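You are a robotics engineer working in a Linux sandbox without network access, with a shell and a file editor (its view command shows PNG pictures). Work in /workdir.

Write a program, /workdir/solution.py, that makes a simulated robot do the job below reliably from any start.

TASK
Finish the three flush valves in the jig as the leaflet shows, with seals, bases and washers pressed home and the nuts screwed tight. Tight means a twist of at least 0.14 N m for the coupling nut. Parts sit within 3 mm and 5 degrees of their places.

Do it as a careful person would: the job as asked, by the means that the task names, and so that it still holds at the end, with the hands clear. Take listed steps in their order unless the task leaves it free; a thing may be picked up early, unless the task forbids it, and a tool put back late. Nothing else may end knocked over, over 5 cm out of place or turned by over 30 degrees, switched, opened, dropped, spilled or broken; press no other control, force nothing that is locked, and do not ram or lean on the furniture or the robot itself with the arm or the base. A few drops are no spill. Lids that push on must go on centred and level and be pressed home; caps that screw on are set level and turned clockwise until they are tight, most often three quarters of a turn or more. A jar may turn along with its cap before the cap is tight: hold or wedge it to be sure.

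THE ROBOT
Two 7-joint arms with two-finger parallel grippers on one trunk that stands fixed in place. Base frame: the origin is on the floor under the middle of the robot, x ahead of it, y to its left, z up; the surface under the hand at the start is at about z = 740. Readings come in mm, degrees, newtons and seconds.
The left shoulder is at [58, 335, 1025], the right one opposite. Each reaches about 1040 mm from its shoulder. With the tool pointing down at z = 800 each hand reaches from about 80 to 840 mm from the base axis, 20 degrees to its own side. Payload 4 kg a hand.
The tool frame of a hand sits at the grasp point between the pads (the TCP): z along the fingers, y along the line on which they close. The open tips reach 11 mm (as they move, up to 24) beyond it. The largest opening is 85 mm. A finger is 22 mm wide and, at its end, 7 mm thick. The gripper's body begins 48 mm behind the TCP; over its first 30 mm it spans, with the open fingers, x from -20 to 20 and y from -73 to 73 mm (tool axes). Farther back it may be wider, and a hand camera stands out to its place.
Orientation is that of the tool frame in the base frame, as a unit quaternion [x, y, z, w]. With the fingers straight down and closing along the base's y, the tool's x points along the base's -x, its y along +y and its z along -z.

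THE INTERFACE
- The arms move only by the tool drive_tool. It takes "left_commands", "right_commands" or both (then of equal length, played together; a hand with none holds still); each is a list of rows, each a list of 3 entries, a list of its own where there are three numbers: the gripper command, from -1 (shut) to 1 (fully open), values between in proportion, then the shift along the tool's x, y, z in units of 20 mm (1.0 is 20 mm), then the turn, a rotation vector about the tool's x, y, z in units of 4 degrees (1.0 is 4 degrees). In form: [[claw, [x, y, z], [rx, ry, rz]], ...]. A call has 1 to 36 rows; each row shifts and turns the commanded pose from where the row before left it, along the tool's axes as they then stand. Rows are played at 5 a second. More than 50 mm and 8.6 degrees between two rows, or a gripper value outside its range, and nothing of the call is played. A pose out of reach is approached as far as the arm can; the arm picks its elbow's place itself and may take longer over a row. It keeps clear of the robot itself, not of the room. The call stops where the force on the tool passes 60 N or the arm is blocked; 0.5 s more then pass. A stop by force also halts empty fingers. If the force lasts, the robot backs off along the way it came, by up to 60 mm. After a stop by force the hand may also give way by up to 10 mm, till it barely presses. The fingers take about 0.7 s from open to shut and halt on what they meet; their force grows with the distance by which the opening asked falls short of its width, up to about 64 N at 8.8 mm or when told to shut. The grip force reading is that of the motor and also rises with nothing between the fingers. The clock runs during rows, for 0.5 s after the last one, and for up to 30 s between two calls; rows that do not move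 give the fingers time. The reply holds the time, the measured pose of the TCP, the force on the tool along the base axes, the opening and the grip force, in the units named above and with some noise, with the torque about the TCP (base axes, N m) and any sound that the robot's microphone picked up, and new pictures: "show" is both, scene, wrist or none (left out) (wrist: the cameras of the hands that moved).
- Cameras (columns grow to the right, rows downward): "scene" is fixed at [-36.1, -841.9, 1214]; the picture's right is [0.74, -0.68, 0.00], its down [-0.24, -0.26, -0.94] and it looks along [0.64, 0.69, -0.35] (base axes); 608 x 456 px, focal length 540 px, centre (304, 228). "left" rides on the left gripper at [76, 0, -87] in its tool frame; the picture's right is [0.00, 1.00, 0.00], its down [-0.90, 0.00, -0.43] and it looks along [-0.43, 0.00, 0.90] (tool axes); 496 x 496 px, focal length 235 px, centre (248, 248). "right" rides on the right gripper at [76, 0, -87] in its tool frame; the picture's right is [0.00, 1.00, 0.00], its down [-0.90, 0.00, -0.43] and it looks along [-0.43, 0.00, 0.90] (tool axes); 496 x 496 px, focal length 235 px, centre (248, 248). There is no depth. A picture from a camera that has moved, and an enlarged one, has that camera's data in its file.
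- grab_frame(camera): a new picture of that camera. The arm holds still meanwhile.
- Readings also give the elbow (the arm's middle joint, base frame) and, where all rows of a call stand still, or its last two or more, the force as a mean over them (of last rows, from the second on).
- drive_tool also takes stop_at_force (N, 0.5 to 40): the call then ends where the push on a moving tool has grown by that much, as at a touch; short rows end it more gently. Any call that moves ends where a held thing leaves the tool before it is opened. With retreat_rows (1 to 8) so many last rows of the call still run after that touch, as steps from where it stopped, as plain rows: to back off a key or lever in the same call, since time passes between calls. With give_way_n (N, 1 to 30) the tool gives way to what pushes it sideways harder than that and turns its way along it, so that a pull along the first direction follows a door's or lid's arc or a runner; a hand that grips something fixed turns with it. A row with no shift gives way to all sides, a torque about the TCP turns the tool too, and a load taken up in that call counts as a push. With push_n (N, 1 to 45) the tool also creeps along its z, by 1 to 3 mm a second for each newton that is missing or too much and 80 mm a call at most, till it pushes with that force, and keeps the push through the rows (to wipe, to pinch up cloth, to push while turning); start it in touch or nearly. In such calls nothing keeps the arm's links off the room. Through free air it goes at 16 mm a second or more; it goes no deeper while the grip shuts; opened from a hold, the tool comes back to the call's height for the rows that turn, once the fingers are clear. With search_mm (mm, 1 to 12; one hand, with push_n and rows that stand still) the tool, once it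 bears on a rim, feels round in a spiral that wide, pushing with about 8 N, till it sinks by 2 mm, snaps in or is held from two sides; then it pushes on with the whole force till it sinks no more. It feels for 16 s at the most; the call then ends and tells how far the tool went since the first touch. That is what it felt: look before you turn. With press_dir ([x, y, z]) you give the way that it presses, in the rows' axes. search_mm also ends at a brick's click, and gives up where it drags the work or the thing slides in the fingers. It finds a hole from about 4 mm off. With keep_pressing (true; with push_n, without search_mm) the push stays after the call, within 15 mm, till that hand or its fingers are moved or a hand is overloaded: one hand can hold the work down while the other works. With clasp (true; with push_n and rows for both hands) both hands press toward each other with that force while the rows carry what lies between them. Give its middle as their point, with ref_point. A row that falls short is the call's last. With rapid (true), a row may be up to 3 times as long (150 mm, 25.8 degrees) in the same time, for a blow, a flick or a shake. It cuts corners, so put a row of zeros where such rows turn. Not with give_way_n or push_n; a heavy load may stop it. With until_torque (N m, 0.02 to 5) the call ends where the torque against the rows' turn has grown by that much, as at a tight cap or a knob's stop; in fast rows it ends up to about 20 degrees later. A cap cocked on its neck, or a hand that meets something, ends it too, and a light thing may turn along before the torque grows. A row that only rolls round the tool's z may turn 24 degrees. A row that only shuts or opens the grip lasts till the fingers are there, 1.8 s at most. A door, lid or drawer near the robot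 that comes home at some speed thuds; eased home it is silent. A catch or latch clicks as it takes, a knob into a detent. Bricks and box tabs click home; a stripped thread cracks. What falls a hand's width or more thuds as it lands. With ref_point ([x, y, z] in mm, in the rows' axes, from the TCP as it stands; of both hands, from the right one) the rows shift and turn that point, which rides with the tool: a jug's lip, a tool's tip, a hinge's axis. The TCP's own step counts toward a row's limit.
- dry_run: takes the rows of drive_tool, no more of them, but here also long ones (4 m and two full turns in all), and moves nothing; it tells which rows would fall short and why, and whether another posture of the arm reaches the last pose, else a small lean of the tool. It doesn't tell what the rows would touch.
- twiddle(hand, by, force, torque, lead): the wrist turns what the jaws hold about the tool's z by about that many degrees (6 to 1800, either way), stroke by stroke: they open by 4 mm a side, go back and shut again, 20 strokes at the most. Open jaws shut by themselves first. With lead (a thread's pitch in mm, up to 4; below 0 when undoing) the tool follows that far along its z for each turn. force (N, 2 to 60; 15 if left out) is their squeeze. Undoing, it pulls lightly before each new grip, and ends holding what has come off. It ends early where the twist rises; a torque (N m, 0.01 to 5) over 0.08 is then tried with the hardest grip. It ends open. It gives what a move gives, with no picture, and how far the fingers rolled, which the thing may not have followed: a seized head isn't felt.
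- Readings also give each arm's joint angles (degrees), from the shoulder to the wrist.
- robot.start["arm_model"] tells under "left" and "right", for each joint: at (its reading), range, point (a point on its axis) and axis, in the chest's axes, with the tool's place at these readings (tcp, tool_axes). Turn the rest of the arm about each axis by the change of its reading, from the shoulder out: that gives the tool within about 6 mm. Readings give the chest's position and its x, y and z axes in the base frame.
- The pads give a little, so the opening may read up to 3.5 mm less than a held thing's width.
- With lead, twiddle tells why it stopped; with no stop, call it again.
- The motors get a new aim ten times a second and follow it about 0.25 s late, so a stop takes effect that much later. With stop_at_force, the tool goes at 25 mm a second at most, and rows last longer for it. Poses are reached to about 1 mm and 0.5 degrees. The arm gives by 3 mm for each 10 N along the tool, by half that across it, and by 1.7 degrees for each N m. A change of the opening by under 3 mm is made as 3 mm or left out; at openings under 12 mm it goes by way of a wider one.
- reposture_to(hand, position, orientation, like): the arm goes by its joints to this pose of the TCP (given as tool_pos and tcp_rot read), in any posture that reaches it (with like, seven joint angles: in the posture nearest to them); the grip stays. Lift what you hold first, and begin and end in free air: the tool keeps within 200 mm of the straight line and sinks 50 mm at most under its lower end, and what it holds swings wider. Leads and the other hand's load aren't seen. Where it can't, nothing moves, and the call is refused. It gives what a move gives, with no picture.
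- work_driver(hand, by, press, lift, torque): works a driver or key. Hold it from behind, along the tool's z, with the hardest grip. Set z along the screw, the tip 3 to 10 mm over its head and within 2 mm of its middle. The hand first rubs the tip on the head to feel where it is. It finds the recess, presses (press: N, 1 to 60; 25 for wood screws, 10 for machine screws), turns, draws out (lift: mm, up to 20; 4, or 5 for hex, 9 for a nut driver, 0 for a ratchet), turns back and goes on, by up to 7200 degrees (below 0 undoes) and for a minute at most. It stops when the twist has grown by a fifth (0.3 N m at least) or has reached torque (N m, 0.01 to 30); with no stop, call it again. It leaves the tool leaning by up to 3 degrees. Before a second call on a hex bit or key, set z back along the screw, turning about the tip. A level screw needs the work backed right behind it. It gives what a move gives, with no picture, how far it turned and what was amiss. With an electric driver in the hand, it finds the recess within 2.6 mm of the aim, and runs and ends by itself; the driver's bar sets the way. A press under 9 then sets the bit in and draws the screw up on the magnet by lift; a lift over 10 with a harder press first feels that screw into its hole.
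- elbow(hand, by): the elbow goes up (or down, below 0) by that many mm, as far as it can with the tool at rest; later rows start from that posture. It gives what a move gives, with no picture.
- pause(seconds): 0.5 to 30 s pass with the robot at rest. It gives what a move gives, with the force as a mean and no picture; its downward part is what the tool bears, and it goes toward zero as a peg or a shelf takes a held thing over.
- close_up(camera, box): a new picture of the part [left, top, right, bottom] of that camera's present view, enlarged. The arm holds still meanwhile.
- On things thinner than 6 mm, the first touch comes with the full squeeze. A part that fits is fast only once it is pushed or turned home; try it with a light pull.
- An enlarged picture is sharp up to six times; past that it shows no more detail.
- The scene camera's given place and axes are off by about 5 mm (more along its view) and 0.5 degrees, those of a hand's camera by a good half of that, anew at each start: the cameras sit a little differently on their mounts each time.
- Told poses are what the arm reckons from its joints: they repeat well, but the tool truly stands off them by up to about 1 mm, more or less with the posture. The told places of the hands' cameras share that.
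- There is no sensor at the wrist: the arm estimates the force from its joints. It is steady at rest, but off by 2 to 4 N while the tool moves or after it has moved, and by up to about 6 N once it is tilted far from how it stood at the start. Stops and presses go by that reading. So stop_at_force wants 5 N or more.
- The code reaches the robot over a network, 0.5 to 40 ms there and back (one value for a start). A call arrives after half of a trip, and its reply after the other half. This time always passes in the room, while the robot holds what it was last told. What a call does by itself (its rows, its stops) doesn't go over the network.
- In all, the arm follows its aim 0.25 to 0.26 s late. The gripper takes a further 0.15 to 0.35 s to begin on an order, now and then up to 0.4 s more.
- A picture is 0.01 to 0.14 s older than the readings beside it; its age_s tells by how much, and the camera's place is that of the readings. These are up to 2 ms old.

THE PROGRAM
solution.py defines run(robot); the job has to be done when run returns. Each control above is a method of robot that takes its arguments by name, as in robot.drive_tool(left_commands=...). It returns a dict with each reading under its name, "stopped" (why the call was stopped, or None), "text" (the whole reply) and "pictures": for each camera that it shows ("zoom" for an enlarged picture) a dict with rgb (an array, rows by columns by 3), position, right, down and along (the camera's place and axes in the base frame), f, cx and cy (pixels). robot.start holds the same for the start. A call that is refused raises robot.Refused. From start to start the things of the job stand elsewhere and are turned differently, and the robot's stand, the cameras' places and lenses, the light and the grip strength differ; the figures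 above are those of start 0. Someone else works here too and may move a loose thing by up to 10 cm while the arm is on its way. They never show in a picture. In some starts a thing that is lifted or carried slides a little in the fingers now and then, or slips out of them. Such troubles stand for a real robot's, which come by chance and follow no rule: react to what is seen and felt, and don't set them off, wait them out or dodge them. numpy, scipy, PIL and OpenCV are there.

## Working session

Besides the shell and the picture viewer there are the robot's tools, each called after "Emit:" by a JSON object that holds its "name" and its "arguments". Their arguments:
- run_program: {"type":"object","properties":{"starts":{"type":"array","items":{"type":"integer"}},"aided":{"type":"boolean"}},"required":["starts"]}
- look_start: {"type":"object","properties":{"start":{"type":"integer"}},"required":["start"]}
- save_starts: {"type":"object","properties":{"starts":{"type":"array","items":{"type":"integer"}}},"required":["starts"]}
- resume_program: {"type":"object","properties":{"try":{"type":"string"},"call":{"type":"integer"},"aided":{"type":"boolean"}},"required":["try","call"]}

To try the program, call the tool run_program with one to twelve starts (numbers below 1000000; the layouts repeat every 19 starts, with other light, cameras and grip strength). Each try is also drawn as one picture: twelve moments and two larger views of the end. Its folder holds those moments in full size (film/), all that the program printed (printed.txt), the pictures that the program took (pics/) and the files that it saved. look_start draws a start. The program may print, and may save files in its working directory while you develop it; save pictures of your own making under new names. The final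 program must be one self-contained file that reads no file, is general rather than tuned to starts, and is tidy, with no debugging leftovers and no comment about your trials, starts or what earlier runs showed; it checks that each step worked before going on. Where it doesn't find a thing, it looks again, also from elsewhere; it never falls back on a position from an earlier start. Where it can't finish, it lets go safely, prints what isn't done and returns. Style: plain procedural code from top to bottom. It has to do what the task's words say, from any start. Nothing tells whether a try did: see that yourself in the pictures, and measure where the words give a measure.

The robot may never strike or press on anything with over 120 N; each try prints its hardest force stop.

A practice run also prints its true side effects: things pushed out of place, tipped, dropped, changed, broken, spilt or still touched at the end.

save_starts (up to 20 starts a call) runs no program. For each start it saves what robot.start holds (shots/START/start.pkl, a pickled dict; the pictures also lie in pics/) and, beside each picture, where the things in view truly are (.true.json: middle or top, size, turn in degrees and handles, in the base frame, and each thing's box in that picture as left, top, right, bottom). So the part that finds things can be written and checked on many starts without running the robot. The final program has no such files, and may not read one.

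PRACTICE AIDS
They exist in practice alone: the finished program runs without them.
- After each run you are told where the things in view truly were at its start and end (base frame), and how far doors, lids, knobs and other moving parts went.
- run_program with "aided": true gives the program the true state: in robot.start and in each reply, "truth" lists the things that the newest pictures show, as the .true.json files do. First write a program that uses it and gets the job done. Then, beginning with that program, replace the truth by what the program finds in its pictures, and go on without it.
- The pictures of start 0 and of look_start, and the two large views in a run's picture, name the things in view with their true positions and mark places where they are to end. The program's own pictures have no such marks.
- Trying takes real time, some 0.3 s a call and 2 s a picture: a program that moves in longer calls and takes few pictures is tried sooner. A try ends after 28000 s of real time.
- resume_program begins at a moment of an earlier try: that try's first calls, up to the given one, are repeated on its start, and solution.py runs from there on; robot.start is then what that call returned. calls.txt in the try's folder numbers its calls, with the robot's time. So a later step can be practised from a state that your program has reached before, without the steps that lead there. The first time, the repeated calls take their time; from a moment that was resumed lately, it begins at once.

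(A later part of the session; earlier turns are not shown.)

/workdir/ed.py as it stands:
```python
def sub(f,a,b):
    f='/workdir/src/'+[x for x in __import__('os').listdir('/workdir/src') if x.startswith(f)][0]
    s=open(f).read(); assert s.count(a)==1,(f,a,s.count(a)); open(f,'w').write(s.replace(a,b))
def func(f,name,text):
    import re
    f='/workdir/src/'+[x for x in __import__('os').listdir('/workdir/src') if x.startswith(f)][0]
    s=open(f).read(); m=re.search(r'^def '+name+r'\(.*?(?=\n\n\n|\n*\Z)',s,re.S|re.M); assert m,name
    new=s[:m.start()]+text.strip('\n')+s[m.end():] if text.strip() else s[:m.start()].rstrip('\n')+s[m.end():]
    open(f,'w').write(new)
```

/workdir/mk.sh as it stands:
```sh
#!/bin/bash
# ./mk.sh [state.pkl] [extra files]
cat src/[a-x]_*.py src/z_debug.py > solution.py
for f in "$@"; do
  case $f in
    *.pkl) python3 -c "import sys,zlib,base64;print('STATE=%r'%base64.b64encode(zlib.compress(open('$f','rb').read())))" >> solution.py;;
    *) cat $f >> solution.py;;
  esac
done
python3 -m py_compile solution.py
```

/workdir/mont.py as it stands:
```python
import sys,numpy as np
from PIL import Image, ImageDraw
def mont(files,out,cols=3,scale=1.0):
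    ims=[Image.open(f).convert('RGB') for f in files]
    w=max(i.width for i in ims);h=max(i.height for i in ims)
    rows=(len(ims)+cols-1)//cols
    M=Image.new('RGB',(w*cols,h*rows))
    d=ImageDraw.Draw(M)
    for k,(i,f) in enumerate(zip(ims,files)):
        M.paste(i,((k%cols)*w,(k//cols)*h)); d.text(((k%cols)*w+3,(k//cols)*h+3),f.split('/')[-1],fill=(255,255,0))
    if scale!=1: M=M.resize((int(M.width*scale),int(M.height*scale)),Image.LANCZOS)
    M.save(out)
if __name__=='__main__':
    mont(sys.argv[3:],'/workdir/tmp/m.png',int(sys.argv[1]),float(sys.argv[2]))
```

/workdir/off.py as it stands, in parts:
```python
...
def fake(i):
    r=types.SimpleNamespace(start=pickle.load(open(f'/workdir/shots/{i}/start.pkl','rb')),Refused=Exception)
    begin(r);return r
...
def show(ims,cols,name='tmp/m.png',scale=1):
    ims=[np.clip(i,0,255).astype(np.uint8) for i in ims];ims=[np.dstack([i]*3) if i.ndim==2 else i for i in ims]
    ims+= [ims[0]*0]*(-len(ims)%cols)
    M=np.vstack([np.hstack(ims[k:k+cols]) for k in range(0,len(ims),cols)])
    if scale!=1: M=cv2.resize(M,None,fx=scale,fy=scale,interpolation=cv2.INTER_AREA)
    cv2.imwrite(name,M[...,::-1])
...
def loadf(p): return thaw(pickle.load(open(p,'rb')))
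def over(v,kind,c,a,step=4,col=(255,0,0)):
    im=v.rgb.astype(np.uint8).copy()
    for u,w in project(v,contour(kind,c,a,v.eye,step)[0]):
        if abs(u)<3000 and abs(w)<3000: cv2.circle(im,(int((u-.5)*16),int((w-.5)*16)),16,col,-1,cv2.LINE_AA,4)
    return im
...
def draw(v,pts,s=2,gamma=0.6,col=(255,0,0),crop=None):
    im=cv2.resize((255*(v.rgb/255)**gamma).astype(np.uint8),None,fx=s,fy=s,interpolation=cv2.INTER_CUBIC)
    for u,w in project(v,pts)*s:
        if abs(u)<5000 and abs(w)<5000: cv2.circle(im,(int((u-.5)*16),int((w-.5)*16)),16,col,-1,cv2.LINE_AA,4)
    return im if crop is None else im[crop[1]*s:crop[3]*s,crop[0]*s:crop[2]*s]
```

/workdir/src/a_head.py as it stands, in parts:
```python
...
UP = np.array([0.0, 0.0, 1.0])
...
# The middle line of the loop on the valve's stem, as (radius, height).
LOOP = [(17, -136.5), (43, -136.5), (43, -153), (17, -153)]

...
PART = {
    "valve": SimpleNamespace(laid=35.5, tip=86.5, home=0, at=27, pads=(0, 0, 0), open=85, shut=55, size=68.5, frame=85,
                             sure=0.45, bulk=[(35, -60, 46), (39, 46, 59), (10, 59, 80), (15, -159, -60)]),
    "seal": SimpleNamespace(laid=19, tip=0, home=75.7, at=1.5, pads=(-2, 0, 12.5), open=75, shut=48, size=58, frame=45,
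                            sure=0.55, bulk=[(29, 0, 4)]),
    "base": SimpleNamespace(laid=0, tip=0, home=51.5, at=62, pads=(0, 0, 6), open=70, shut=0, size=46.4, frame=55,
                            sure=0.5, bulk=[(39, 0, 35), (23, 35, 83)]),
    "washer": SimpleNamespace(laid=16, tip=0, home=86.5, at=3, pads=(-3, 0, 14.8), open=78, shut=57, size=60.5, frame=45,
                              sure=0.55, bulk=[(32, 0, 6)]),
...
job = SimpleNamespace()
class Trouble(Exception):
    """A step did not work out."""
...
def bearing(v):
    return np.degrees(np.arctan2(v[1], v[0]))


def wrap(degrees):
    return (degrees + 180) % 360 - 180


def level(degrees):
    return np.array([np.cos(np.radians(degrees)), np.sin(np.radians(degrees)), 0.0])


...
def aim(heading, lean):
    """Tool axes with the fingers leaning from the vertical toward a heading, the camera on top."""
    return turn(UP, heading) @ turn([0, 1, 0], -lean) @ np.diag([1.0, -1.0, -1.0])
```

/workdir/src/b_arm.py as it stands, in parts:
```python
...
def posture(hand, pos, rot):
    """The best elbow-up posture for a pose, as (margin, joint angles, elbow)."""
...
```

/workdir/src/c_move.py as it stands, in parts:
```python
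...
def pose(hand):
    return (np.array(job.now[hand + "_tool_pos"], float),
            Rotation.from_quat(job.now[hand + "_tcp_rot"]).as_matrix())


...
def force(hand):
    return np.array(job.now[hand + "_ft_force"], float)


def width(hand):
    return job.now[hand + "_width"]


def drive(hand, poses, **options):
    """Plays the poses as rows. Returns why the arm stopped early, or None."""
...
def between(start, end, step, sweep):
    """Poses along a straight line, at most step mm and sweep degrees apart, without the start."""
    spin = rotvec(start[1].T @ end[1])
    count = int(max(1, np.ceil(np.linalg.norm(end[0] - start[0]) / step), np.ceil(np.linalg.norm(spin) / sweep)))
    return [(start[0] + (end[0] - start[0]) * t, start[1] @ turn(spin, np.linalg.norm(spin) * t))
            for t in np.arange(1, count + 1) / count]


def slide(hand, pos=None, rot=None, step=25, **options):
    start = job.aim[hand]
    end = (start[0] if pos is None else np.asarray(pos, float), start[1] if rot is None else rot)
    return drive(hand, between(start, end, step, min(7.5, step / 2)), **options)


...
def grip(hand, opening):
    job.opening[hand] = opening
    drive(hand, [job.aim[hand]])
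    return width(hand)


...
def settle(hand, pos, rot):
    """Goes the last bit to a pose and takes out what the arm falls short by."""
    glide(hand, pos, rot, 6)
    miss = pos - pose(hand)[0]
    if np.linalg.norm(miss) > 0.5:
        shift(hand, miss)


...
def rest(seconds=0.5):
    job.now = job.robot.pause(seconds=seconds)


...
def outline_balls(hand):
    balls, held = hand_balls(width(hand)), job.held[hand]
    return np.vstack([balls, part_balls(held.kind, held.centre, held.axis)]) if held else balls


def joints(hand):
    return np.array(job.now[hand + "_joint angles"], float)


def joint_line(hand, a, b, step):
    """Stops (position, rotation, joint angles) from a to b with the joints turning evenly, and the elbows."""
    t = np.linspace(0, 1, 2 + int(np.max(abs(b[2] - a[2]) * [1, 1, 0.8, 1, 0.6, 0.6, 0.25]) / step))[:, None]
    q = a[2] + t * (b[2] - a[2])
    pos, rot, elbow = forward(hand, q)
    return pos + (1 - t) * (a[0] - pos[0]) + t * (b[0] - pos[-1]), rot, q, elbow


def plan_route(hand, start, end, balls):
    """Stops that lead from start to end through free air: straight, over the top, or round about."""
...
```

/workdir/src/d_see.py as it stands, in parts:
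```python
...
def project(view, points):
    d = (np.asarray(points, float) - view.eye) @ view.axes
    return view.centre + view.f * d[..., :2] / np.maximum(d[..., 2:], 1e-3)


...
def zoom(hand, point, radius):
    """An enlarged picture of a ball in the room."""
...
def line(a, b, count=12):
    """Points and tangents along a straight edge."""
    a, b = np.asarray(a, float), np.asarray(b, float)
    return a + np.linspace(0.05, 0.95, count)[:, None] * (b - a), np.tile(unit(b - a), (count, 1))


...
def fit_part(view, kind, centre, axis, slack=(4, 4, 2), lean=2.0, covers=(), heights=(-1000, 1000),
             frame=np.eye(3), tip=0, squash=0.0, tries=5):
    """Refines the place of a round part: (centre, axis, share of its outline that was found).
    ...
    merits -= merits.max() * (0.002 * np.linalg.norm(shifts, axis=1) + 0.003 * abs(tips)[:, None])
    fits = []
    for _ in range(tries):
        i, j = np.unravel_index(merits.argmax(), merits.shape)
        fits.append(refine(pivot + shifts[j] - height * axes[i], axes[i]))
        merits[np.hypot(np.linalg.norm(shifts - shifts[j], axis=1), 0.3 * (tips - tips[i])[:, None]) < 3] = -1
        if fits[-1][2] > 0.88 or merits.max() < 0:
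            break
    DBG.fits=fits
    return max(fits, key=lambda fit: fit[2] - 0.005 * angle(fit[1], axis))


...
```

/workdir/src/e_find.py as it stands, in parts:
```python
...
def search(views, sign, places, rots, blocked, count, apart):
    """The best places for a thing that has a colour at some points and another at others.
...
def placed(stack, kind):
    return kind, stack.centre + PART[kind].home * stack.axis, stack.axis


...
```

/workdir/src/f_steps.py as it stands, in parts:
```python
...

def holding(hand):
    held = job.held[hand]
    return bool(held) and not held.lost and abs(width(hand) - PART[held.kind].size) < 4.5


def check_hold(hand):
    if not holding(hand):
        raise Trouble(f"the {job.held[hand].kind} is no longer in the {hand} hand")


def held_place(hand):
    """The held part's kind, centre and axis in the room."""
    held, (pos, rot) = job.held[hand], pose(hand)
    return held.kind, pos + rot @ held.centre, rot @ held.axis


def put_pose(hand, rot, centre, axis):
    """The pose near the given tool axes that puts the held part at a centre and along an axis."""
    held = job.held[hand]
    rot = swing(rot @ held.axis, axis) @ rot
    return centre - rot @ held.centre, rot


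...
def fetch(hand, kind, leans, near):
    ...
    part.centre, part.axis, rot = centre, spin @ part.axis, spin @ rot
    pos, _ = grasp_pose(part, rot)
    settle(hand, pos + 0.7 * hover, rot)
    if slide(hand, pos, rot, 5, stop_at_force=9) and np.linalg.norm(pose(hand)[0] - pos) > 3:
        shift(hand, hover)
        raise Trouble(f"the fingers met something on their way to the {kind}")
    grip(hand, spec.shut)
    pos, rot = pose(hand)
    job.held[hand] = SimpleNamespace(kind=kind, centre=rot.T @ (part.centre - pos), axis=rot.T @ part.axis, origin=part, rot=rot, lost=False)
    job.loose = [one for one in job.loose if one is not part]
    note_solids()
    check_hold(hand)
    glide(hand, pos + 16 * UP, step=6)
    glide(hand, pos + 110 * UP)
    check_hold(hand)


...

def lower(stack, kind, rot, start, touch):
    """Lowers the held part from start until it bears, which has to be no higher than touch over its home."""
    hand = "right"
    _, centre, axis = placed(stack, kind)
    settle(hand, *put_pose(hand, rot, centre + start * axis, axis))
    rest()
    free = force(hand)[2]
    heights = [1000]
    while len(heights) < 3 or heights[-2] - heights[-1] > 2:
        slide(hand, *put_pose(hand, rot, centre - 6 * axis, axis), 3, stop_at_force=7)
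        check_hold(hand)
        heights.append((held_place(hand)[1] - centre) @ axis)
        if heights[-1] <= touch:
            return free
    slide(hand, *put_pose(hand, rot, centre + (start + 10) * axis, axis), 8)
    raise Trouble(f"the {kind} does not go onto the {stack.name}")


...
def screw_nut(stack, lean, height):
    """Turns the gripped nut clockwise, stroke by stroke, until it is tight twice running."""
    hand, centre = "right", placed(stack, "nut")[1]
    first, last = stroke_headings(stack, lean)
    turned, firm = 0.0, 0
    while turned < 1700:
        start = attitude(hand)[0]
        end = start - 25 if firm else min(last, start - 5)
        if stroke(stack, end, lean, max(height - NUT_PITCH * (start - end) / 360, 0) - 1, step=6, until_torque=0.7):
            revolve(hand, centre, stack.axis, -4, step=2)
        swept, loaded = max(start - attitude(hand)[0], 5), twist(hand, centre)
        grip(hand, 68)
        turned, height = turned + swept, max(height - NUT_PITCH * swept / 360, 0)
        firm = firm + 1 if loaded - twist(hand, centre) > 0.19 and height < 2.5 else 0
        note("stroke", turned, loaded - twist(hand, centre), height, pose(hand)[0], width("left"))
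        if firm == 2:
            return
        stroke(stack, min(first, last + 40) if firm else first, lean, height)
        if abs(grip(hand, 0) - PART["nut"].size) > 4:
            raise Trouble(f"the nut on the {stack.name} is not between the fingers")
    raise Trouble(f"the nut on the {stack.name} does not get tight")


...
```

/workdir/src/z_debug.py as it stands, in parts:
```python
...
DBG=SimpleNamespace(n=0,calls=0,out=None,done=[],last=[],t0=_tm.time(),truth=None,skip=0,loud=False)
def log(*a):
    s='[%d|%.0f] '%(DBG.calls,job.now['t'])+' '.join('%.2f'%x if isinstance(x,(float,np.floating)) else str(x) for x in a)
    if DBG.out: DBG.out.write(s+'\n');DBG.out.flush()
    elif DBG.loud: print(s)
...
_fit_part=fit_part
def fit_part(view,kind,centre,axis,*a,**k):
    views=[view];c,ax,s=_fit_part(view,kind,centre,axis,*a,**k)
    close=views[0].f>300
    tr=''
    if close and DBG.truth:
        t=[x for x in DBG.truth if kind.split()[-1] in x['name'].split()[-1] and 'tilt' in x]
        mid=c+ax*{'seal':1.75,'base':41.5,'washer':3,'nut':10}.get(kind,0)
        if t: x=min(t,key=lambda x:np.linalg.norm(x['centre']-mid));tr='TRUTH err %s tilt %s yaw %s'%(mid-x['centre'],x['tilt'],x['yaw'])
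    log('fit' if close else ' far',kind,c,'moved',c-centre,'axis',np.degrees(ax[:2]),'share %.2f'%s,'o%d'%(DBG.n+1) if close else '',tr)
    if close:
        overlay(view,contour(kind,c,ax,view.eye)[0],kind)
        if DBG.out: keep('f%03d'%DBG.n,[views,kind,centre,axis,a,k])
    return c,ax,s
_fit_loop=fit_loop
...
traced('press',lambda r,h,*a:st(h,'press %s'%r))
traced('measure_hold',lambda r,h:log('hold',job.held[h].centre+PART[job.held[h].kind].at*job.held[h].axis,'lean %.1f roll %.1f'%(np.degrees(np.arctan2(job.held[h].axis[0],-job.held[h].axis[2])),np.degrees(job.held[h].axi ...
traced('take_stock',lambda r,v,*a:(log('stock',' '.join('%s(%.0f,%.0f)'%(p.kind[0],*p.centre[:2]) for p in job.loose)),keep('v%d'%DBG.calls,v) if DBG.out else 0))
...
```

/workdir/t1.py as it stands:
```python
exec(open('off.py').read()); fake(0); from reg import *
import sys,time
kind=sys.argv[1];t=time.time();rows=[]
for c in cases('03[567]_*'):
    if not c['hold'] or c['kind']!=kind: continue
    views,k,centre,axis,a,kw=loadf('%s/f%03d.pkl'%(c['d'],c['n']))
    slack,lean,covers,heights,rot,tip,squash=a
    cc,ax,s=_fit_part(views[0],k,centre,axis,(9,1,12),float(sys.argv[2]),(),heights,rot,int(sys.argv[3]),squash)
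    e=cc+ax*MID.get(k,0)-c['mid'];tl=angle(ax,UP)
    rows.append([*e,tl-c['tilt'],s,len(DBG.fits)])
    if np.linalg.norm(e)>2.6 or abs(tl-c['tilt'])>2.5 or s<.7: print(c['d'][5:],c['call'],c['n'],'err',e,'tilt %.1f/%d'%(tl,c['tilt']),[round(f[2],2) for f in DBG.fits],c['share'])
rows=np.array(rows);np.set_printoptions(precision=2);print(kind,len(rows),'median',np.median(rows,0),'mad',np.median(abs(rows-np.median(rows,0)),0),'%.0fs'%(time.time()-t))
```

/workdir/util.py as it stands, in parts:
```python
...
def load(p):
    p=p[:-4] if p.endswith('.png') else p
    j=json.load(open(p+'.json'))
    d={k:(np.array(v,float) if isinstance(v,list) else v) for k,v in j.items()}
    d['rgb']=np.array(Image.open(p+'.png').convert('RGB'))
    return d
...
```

```bash
cd /workdir && cat > t2.py <<'E'
exec(open('off.py').read()); fake(0)
ims=[]
for p in ('036_start5/f079','036_start2/f096','036_start7/f106'):
    views,k,centre,axis,a,kw=loadf('runs/%s.pkl'%p)
    slack,lean,covers,heights,rot,tip,squash=a
    cc,ax,s=_fit_part(views[0],k,centre,axis,(9,1,12),2,(),heights,rot,16,squash)
    ims.append(over(views[0],k,cc,ax,3))
show(ims,3,scale=.85)
E
python3 t2.py; python3 t1.py washer 0.3 0 & python3 t1.py seal 2 10; wait; python3 t1.py "hanging valve" 2 16
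```

```text
035_start9 482 86 err [-0.3  1.5 -1.6] tilt 0.1/3 [0.84, 0.84, 0.83, 0.57, 0.69] 1.0
036_start10 374 62 err [ 62.2 318.4 312.9] tilt 0.5/0 [0.09, 0.11, 0.06, 0.12, 0.09] 0.1
036_start10 397 65 err [ 66.  320.3 307.4] tilt 0.6/0 [0.08, 0.13, 0.1, 0.12, 0.18] 0.07
036_start12 371 66 err [ 0.9 -1.1  0.7] tilt 0.6/5 [0.82, 0.82, 0.44, 0.72, 0.72] 0.95
036_start3 419 75 err [4.5 2.1 3.4] tilt 0.4/17 [0.36, 0.31, 0.23, 0.28, 0.3] 0.55
037_start10 458 14 err [-0.9 -0.7 -3.3] tilt 0.5/0 [0.51, 0.6, 0.56, 0.62, 0.61] 0.94
037_start10 469 18 err [-10.    0.2 -34.9] tilt 0.3/6 [0.23, 0.4, 0.2, 0.35, 0.19] 0.31
washer 50 median [ 0.03 -0.1   0.05  0.12  0.96  1.  ] mad [0.67 0.57 0.59 0.38 0.04 0.  ] 17s
seal 44 median [ 0.4  -0.24 -0.92  0.4   0.9   1.  ] mad [0.57 0.5  0.33 0.47 0.02 0.  ] 33s
035_start0 139 23 err [ 1.  -0.1 -0.3] tilt 16.0/17 [0.52, 0.25, 0.29, 0.4, 0.3] 0.27
hanging valve 53 median [-0.26 -0.34  0.22  0.47  0.76  5.  ] mad [0.52 0.51 0.4  0.37 0.02 0.  ] 160s
```

View /workdir/tmp/m.png

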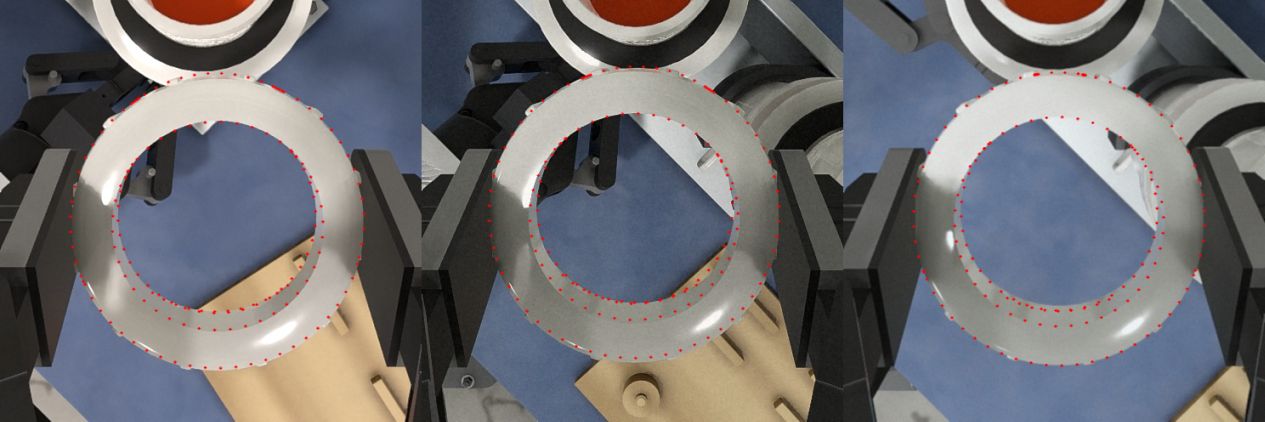

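```bash
cd /workdir && for s in 1 2 3 5 7 10 11 12 14 15; do echo -n "$s: "; grep -h "\] straighten \[\|travel l\|===== straighten" runs/036_start$s/log.txt | awk '/===== straighten/{printf " | %s", $4; f=1; next} /travel l/{if(f){for(i=1;i<=NF;i++) if($i=="hd") printf " hd%s", $(i+1); f=0}; next} {printf " %s",$NF}'; echo; done; ls runs/036_start10/*loop* | tail -4; python3 mont.py 3 0.8 $(ls runs/036_start10/*loop* | tail -2) $(ls runs/036_start1/*loop* | sed -n 6p)
```

```text
1:  | right hd-8 -1.50 | middle hd7 -3.01 0.50 | left hd30 -6.50 -0.50
2:  | right hd-0 -2.50 0.50 | middle hd7 -0.50 | left hd30 -7.50 -1.50
3:  | right hd-8 -0.50 | middle hd7 -2.50 0.50 | left hd30 -4.50 1.00 -0.50
5:  | right hd-7 -0.50 | middle hd7 -2.50 -0.00 -0.50 | left hd30 -6.50 0.50
7:  | right hd-8 -4.50 1.00 0.00 | middle hd-0 -2.00 1.00 | left hd15 -8.00 0.00
10:  | right hd-8 -1.50 0.50 | middle hd7 -3.50 2.00 | left hd30 -5.50 1.00
11:  | right hd0 -1.50 0.50 0.00 | middle hd-0 -2.00 0.50 | left hd8 -7.00 2.00
12:  | right hd-8 -1.00 1.00 -0.50 | middle hd0 -6.00 -0.50 | left hd15 0.00
14:  | right hd-0 -1.50 0.50 | middle hd-7 -3.51 0.50 | left hd8 -1.00 0.50
15:  | right hd-0 -6.50 -0.50 | middle hd-0 -1.51 0.50 | left hd15 -1.99 1.00
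runs/036_start10/o107_c721_loop.jpg
runs/036_start10/o111_c732_loop.jpg
runs/036_start10/o120_c832_loop.jpg
runs/036_start10/o124_c842_loop.jpg
```

View /workdir/tmp/m.png

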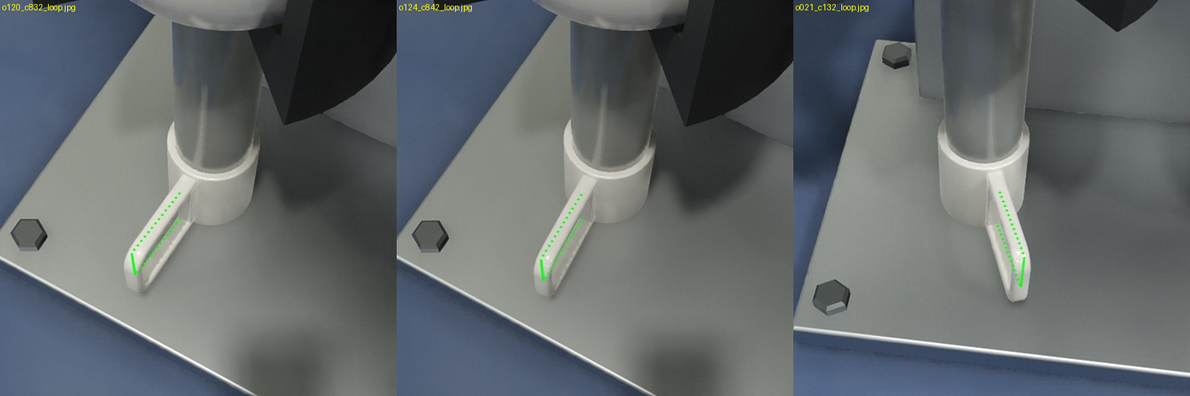

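```bash
cd /workdir && cat > t3.py <<'E'
exec(open('off.py').read()); fake(0)
import re
S=[]
for d in sorted(glob.glob('runs/03[56]_*')):
    L=open(d+'/log.txt').read().split('\n')
    for i,l in enumerate(L):
        m=re.search(r'\] loop (\S+) merit (\S+) o(\d+)',l)
        y=m and re.search(r'TRUTH err \[(.*?)\].* yaw (\S+)',L[i-1])
        if y:
            v,c,ax,a=loadf('%s/f%03d.pkl'%(d,int(m[3])))
            v.light=cv2.GaussianBlur(v.rgb.mean(2),(0,0),1.0)
            S.append((v,c,ax,float(m[1]),float(y[2]),np.array(y[1].split(),float)))
pickle.dump(S[::2],open('tmp/loops.pkl','wb'))
R=np.array([(wrap(bearing(v.eye-c)-t),wrap(e-t),v.hand=='left',np.degrees(np.arctan2(v.eye[2]-765,np.hypot(*(v.eye-c)[:2])))) for v,c,ax,e,t,err in S])
for lo in range(-50,50,10):
    k=(R[:,0]>=lo)&(R[:,0]<lo+10)
    if k.any(): print(lo,k.sum(),'%.1f %.1f elev %.0f'%(R[k,1].mean(),R[k,1].std(),R[k,3].mean()))
big=sorted(S,key=lambda s:-abs(wrap(bearing(s[0].eye-s[1])-s[4])))[:40:10]
ims=[]
for v,c,ax,e,t,err in big:
    out=level(t);side=np.cross(UP,out)
    pts=np.vstack([line(c+r0*out+h0*ax+s*side,c+r1*out+h1*ax+s*side,16)[0] for s in(-2.45,2.45) for (r0,h0),(r1,h1) in(((15,-134),(47,-134)),((47,-134),(47,-157)),((47,-157),(15,-157)))])
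    u,w=project(v,c+28*out-145*ax).astype(int)
    ims.append(draw(v,pts,2,1.0,crop=(u-110,w-110,u+110,w+110)))
show([cv2.resize(i,(400,400)) for i in ims],4,scale=.8)
E
python3 t3.py
```

```text
-50 4 2.3 1.2 elev 54
-40 7 2.9 0.8 elev 57
-30 18 2.4 0.9 elev 52
-20 21 2.1 0.6 elev 50
-10 46 0.7 0.9 elev 52
0 70 -0.4 0.5 elev 51
10 7 -1.7 0.8 elev 53
20 11 -2.5 0.5 elev 56
30 1 -2.6 0.0 elev 48
40 1 -0.2 0.0 elev 48
```

View /workdir/tmp/m.png

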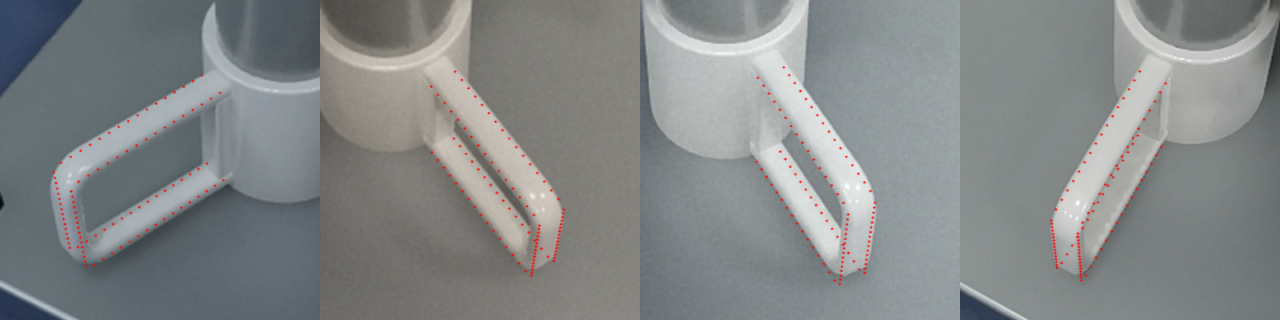

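```bash
cd /workdir && cat > t3.py <<'E'
exec(open('off.py').read()); fake(0)
S=pickle.load(open('tmp/loops.pkl','rb'))
open_map=lambda v,n: np.ones(v.rgb.shape[:2],np.float32)
S=[s for s in S if abs(wrap(bearing(s[0].eye-s[1])-s[4]))>8]
for top,r,bot in [(-136.5,43,-153),(-135,43,-154.5),(-135,45,-154.5),(-134,45,-155),(-133,45,-154),(-134,46,-156),(-133,44,-155),(-132.5,45.5,-155.5)]:
    LOOP[:]=[(17,top),(r,top),(r,bot),(17,bot)]
    R=[]
    for v,c,ax,e,t,err in S:
        o,m=_fit_loop(v,c,ax,level(t),9);R.append((wrap(bearing(v.eye-c)-t),wrap(bearing(o)-t),m))
    R=np.array(R);p=np.polyfit(R[:,0],R[:,1],1);print(top,r,bot,'slope %.3f off %.2f rms %.2f merit %.2f'%(p[0],p[1],np.sqrt(np.mean(R[:,1]**2)),R[:,2].mean()))
E
python3 t3.py
```

```text
-136.5 43 -153 slope -0.086 off 0.29 rms 2.29 merit 0.61
-135 43 -154.5 slope -0.038 off 0.22 rms 1.66 merit 0.61
-135 45 -154.5 slope -0.030 off 0.21 rms 1.31 merit 0.64
-134 45 -155 slope -0.017 off 0.05 rms 1.26 merit 0.64
-133 45 -154 slope -0.000 off 0.22 rms 1.34 merit 0.63
-134 46 -156 slope -0.009 off 0.09 rms 1.07 merit 0.68
-133 44 -155 slope -0.005 off 0.00 rms 1.47 merit 0.63
-132.5 45.5 -155.5 slope 0.001 off -0.03 rms 1.20 merit 0.66
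```

```bash
cd /workdir && sed -i 's/^for top,r,bot in .*/for top,r,bot in [(-134,47,-156),(-133.5,47,-157),(-133.5,48,-156),(-134.5,48,-157),(-133.5,46.5,-156)]:/' t3.py && python3 t3.py
```

```text
-134 47 -156 slope 0.003 off 0.17 rms 1.12 merit 0.68
-133.5 47 -157 slope 0.009 off 0.18 rms 1.06 merit 0.68
-133.5 48 -156 slope 0.025 off 0.26 rms 1.16 merit 0.66
-134.5 48 -157 slope 0.010 off 0.22 rms 0.99 merit 0.65
-133.5 46.5 -156 slope 0.000 off 0.10 rms 1.04 merit 0.68
```

```bash
cd /workdir && for d in runs/036*; do echo -n "${d#runs/036_start}: "; grep -h "=====\|heard: snap" $d/log.txt | awk '/=====/{k=$6; next} {printf "%s%s ", substr(k,1,1), $NF}'; echo -n " | "; grep -h "\] stroke [0-9]" $d/log.txt | awk '{if($3<p) printf "%d/%s/%s ", p,t2,t; p=$3;t2=t;t=$4} END{printf "%d/%s/%s", p,t2,t}'; echo; done; grep -h "heard" runs/036*/log.txt | sed 's/.*heard: //; s/ F .*//' | sort | uniq -c
```

```text
1: s21 s15 s15 b33 b33 b21 w21 w27 w15  | 1164/0.22/0.30 1089/0.32/0.23 1094/0.26/0.33
10: s33 s33 s21 b33 b27 b27 w27 w15 w21  | 1094/0.37/0.26 1087/0.31/0.36 1087/0.21/0.28
11: s15 s15 s15 b33 b27 b27 w21 w27 w27  | 1088/0.31/0.29 1095/0.23/0.27 1091/0.21/0.19
12: s21 s21 s21 b27 b21 b27 w21 w15 w15  | 1087/0.19/0.35 1105/0.25/0.27 1085/0.20/0.22
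14: s21 s27 s33 b21 b21 b21 w27 w27 w21  | 1092/0.25/0.42 1109/0.33/0.22 1085/0.40/0.41
15: s21 s33 s21 b27 b33 b27 w33 w27 w27  | 1120/0.24/0.50 1086/0.31/0.36 1088/0.46/0.22
2: s15 s15 s15 b21 b21 b33 w15 w15 w21  | 1091/0.25/0.26 1086/0.26/0.21 1092/0.25/0.23
3: s15 s33 s33 b27 b21 b33 w27 w21 w21  | 1086/0.27/0.27 1093/0.39/0.22 1095/0.26/0.26
4: s15 s21 s27  | 0//
5: s15 s21 s15 b27 b21 b33 w21 w15 w21  | 1084/0.26/0.27 1083/0.19/0.25 1084/0.24/0.26
7: s15 s21 s15 b27 b21 b33 w27 w21 w27  | 1105/0.35/0.28 1086/0.31/0.35 1092/0.30/0.20
8: s15 s15 s21 b33 b33 b21 w15 w27 w15  | 1101/0.19/0.25 1103/0.23/0.36
    102 snap
      1 thud
```

```bash
cd /workdir && cat > e1.py <<'E'
from ed import *
sub('a','LOOP = [(17, -136.5), (43, -136.5), (43, -153), (17, -153)]','LOOP = [(17, -133.7), (46.5, -133.7), (46.5, -156), (17, -156)]')
sub('a','pads=(-3, 0, 14.8), open=78, shut=57, size=60.5','pads=(-5.5, 0, 13.7), open=78, shut=56.5, size=59')
sub('d','    DBG.fits=fits\n','')
sub('z','def fit_part(view,kind,centre,axis,*a,**k):\n    views=[view];c,ax,s=','def fit_part(view,kind,centre,axis,*a,**k):\n    views=[view];c,ax,s=')
func('f','holding','''
def holding(hand):
    """Whether the fingers still stand as wide as their load. The soft washer leaves more doubt."""
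    held = job.held[hand]
    return bool(held) and not held.lost and abs(width(hand) - PART[held.kind].size) < (7 if held.kind == "washer" else 4.5)
''')
func('f','measure_hold','''
def measure_hold(hand, covers=()):
    """Looks how the part sits in the fingers, first as if it had not turned in them and then ever wider."""
    check_hold(hand)
    held, (pos, rot) = job.held[hand], pose(hand)
    kind, centre, axis = held_place(hand)
    spec = PART[kind]
    view = zoom(hand, centre + spec.at * axis, spec.frame + 4)
    shape, heights = ("hanging valve", (0, 100)) if kind == "valve" else (kind, (-1000, 1000))
    squash = max(1 - width(hand) / 63.8, 0) if kind == "washer" else 0
    best = centre, axis, 0.0
    for slack, lean, tip in (((7, 1, 10), 0.3 if kind == "washer" else 2, 0), ((9, 1, 12), 2, 12), ((14, 1, 30), 3, 26)):
        if best[2] < spec.sure + (0.25 if tip < 20 else 0.05):
            fit = fit_part(view, shape, centre, axis, slack, lean, covers, heights, rot, tip, squash)
            best = fit if fit[2] > best[2] + 0.06 else best
    if best[2] < spec.sure:
        held.lost, held.doubts = kind == "washer" and width(hand) < 61, held.doubts + 1
        raise Trouble(f"the {kind} cannot be made out in the {hand} hand")
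    held.centre, held.axis = rot.T @ (best[0] - pos), rot.T @ best[1]
''')
sub('f','rot=rot, lost=False)','rot=rot, lost=False, doubts=0)')
func('c','travel','''
def hop(hand, start, end):
    """Goes from one stop to the next by the joints, or along the same way in rows where the arm refuses that."""
    try:
        job.now = job.robot.reposture_to(hand=hand, position=end[0].tolist(), like=end[2].tolist(),
                                         orientation=Rotation.from_matrix(end[1]).as_quat().tolist())
        job.aim[hand], stopped = pose(hand), job.now["stopped"]
    except job.robot.Refused:
        way = list(zip(*joint_line(hand, start, end, 10)[:2]))
        stopped = drive(hand, [row for a, b in zip([job.aim[hand]] + way[1:], way[1:]) for row in between(a, b, 20, 5)])
    if stopped:
        raise Trouble(f"the {hand} hand was stopped on its way")


def travel(hand, pos, rot, opening=None):
    """Takes the hand through free air to a pose, by its joints so that the elbow stays up."""
    pos = np.asarray(pos, float)
    margin, q, _ = posture(hand, pos, rot)
    if margin < 0:
        raise Trouble(f"a pose is out of the {hand} arm's reach")
    if opening is not None and opening < width(hand) - 3:
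        grip(hand, opening)
    route = plan_route(hand, (*pose(hand), joints(hand)), (pos, rot, q), outline_balls(hand))
    for a, b in zip(route, route[1:]):
        stops = list(zip(*joint_line(hand, a, b, 55)[:3]))
        for start, end in zip(stops, stops[1:]):
            hop(hand, start, end)
    if opening is not None and opening > width(hand) + 3:
        grip(hand, opening)
''')
func('f','lower','''
def lower(stack, kind, rot, start, touch):
    """Lowers the held part from start until it bears no higher than touch over its home. Returns the force when free."""
    hand = "right"
    _, centre, axis = placed(stack, kind)
    settle(hand, *put_pose(hand, rot, centre + start * axis, axis))
    rest()
    free, heights = force(hand)[2], [1000]
    while len(heights) < 3 or heights[-2] - heights[-1] > 2:
        slide(hand, *put_pose(hand, rot, centre - 6 * axis, axis), 3, stop_at_force=7)
        check_hold(hand)
        heights.append((held_place(hand)[1] - centre) @ axis)
        if heights[-1] <= touch:
            return free
    slide(hand, *put_pose(hand, rot, centre + (start + 10) * axis, axis), 8)
    raise Trouble(f"the {kind} does not go onto the {stack.name}")
''')
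sub('f','> 0.19 and height < 2.5 else 0','> 0.19 and height < 1.5 else 0')
E
python3 e1.py; ./mk.sh
```

```text
(no output)
```

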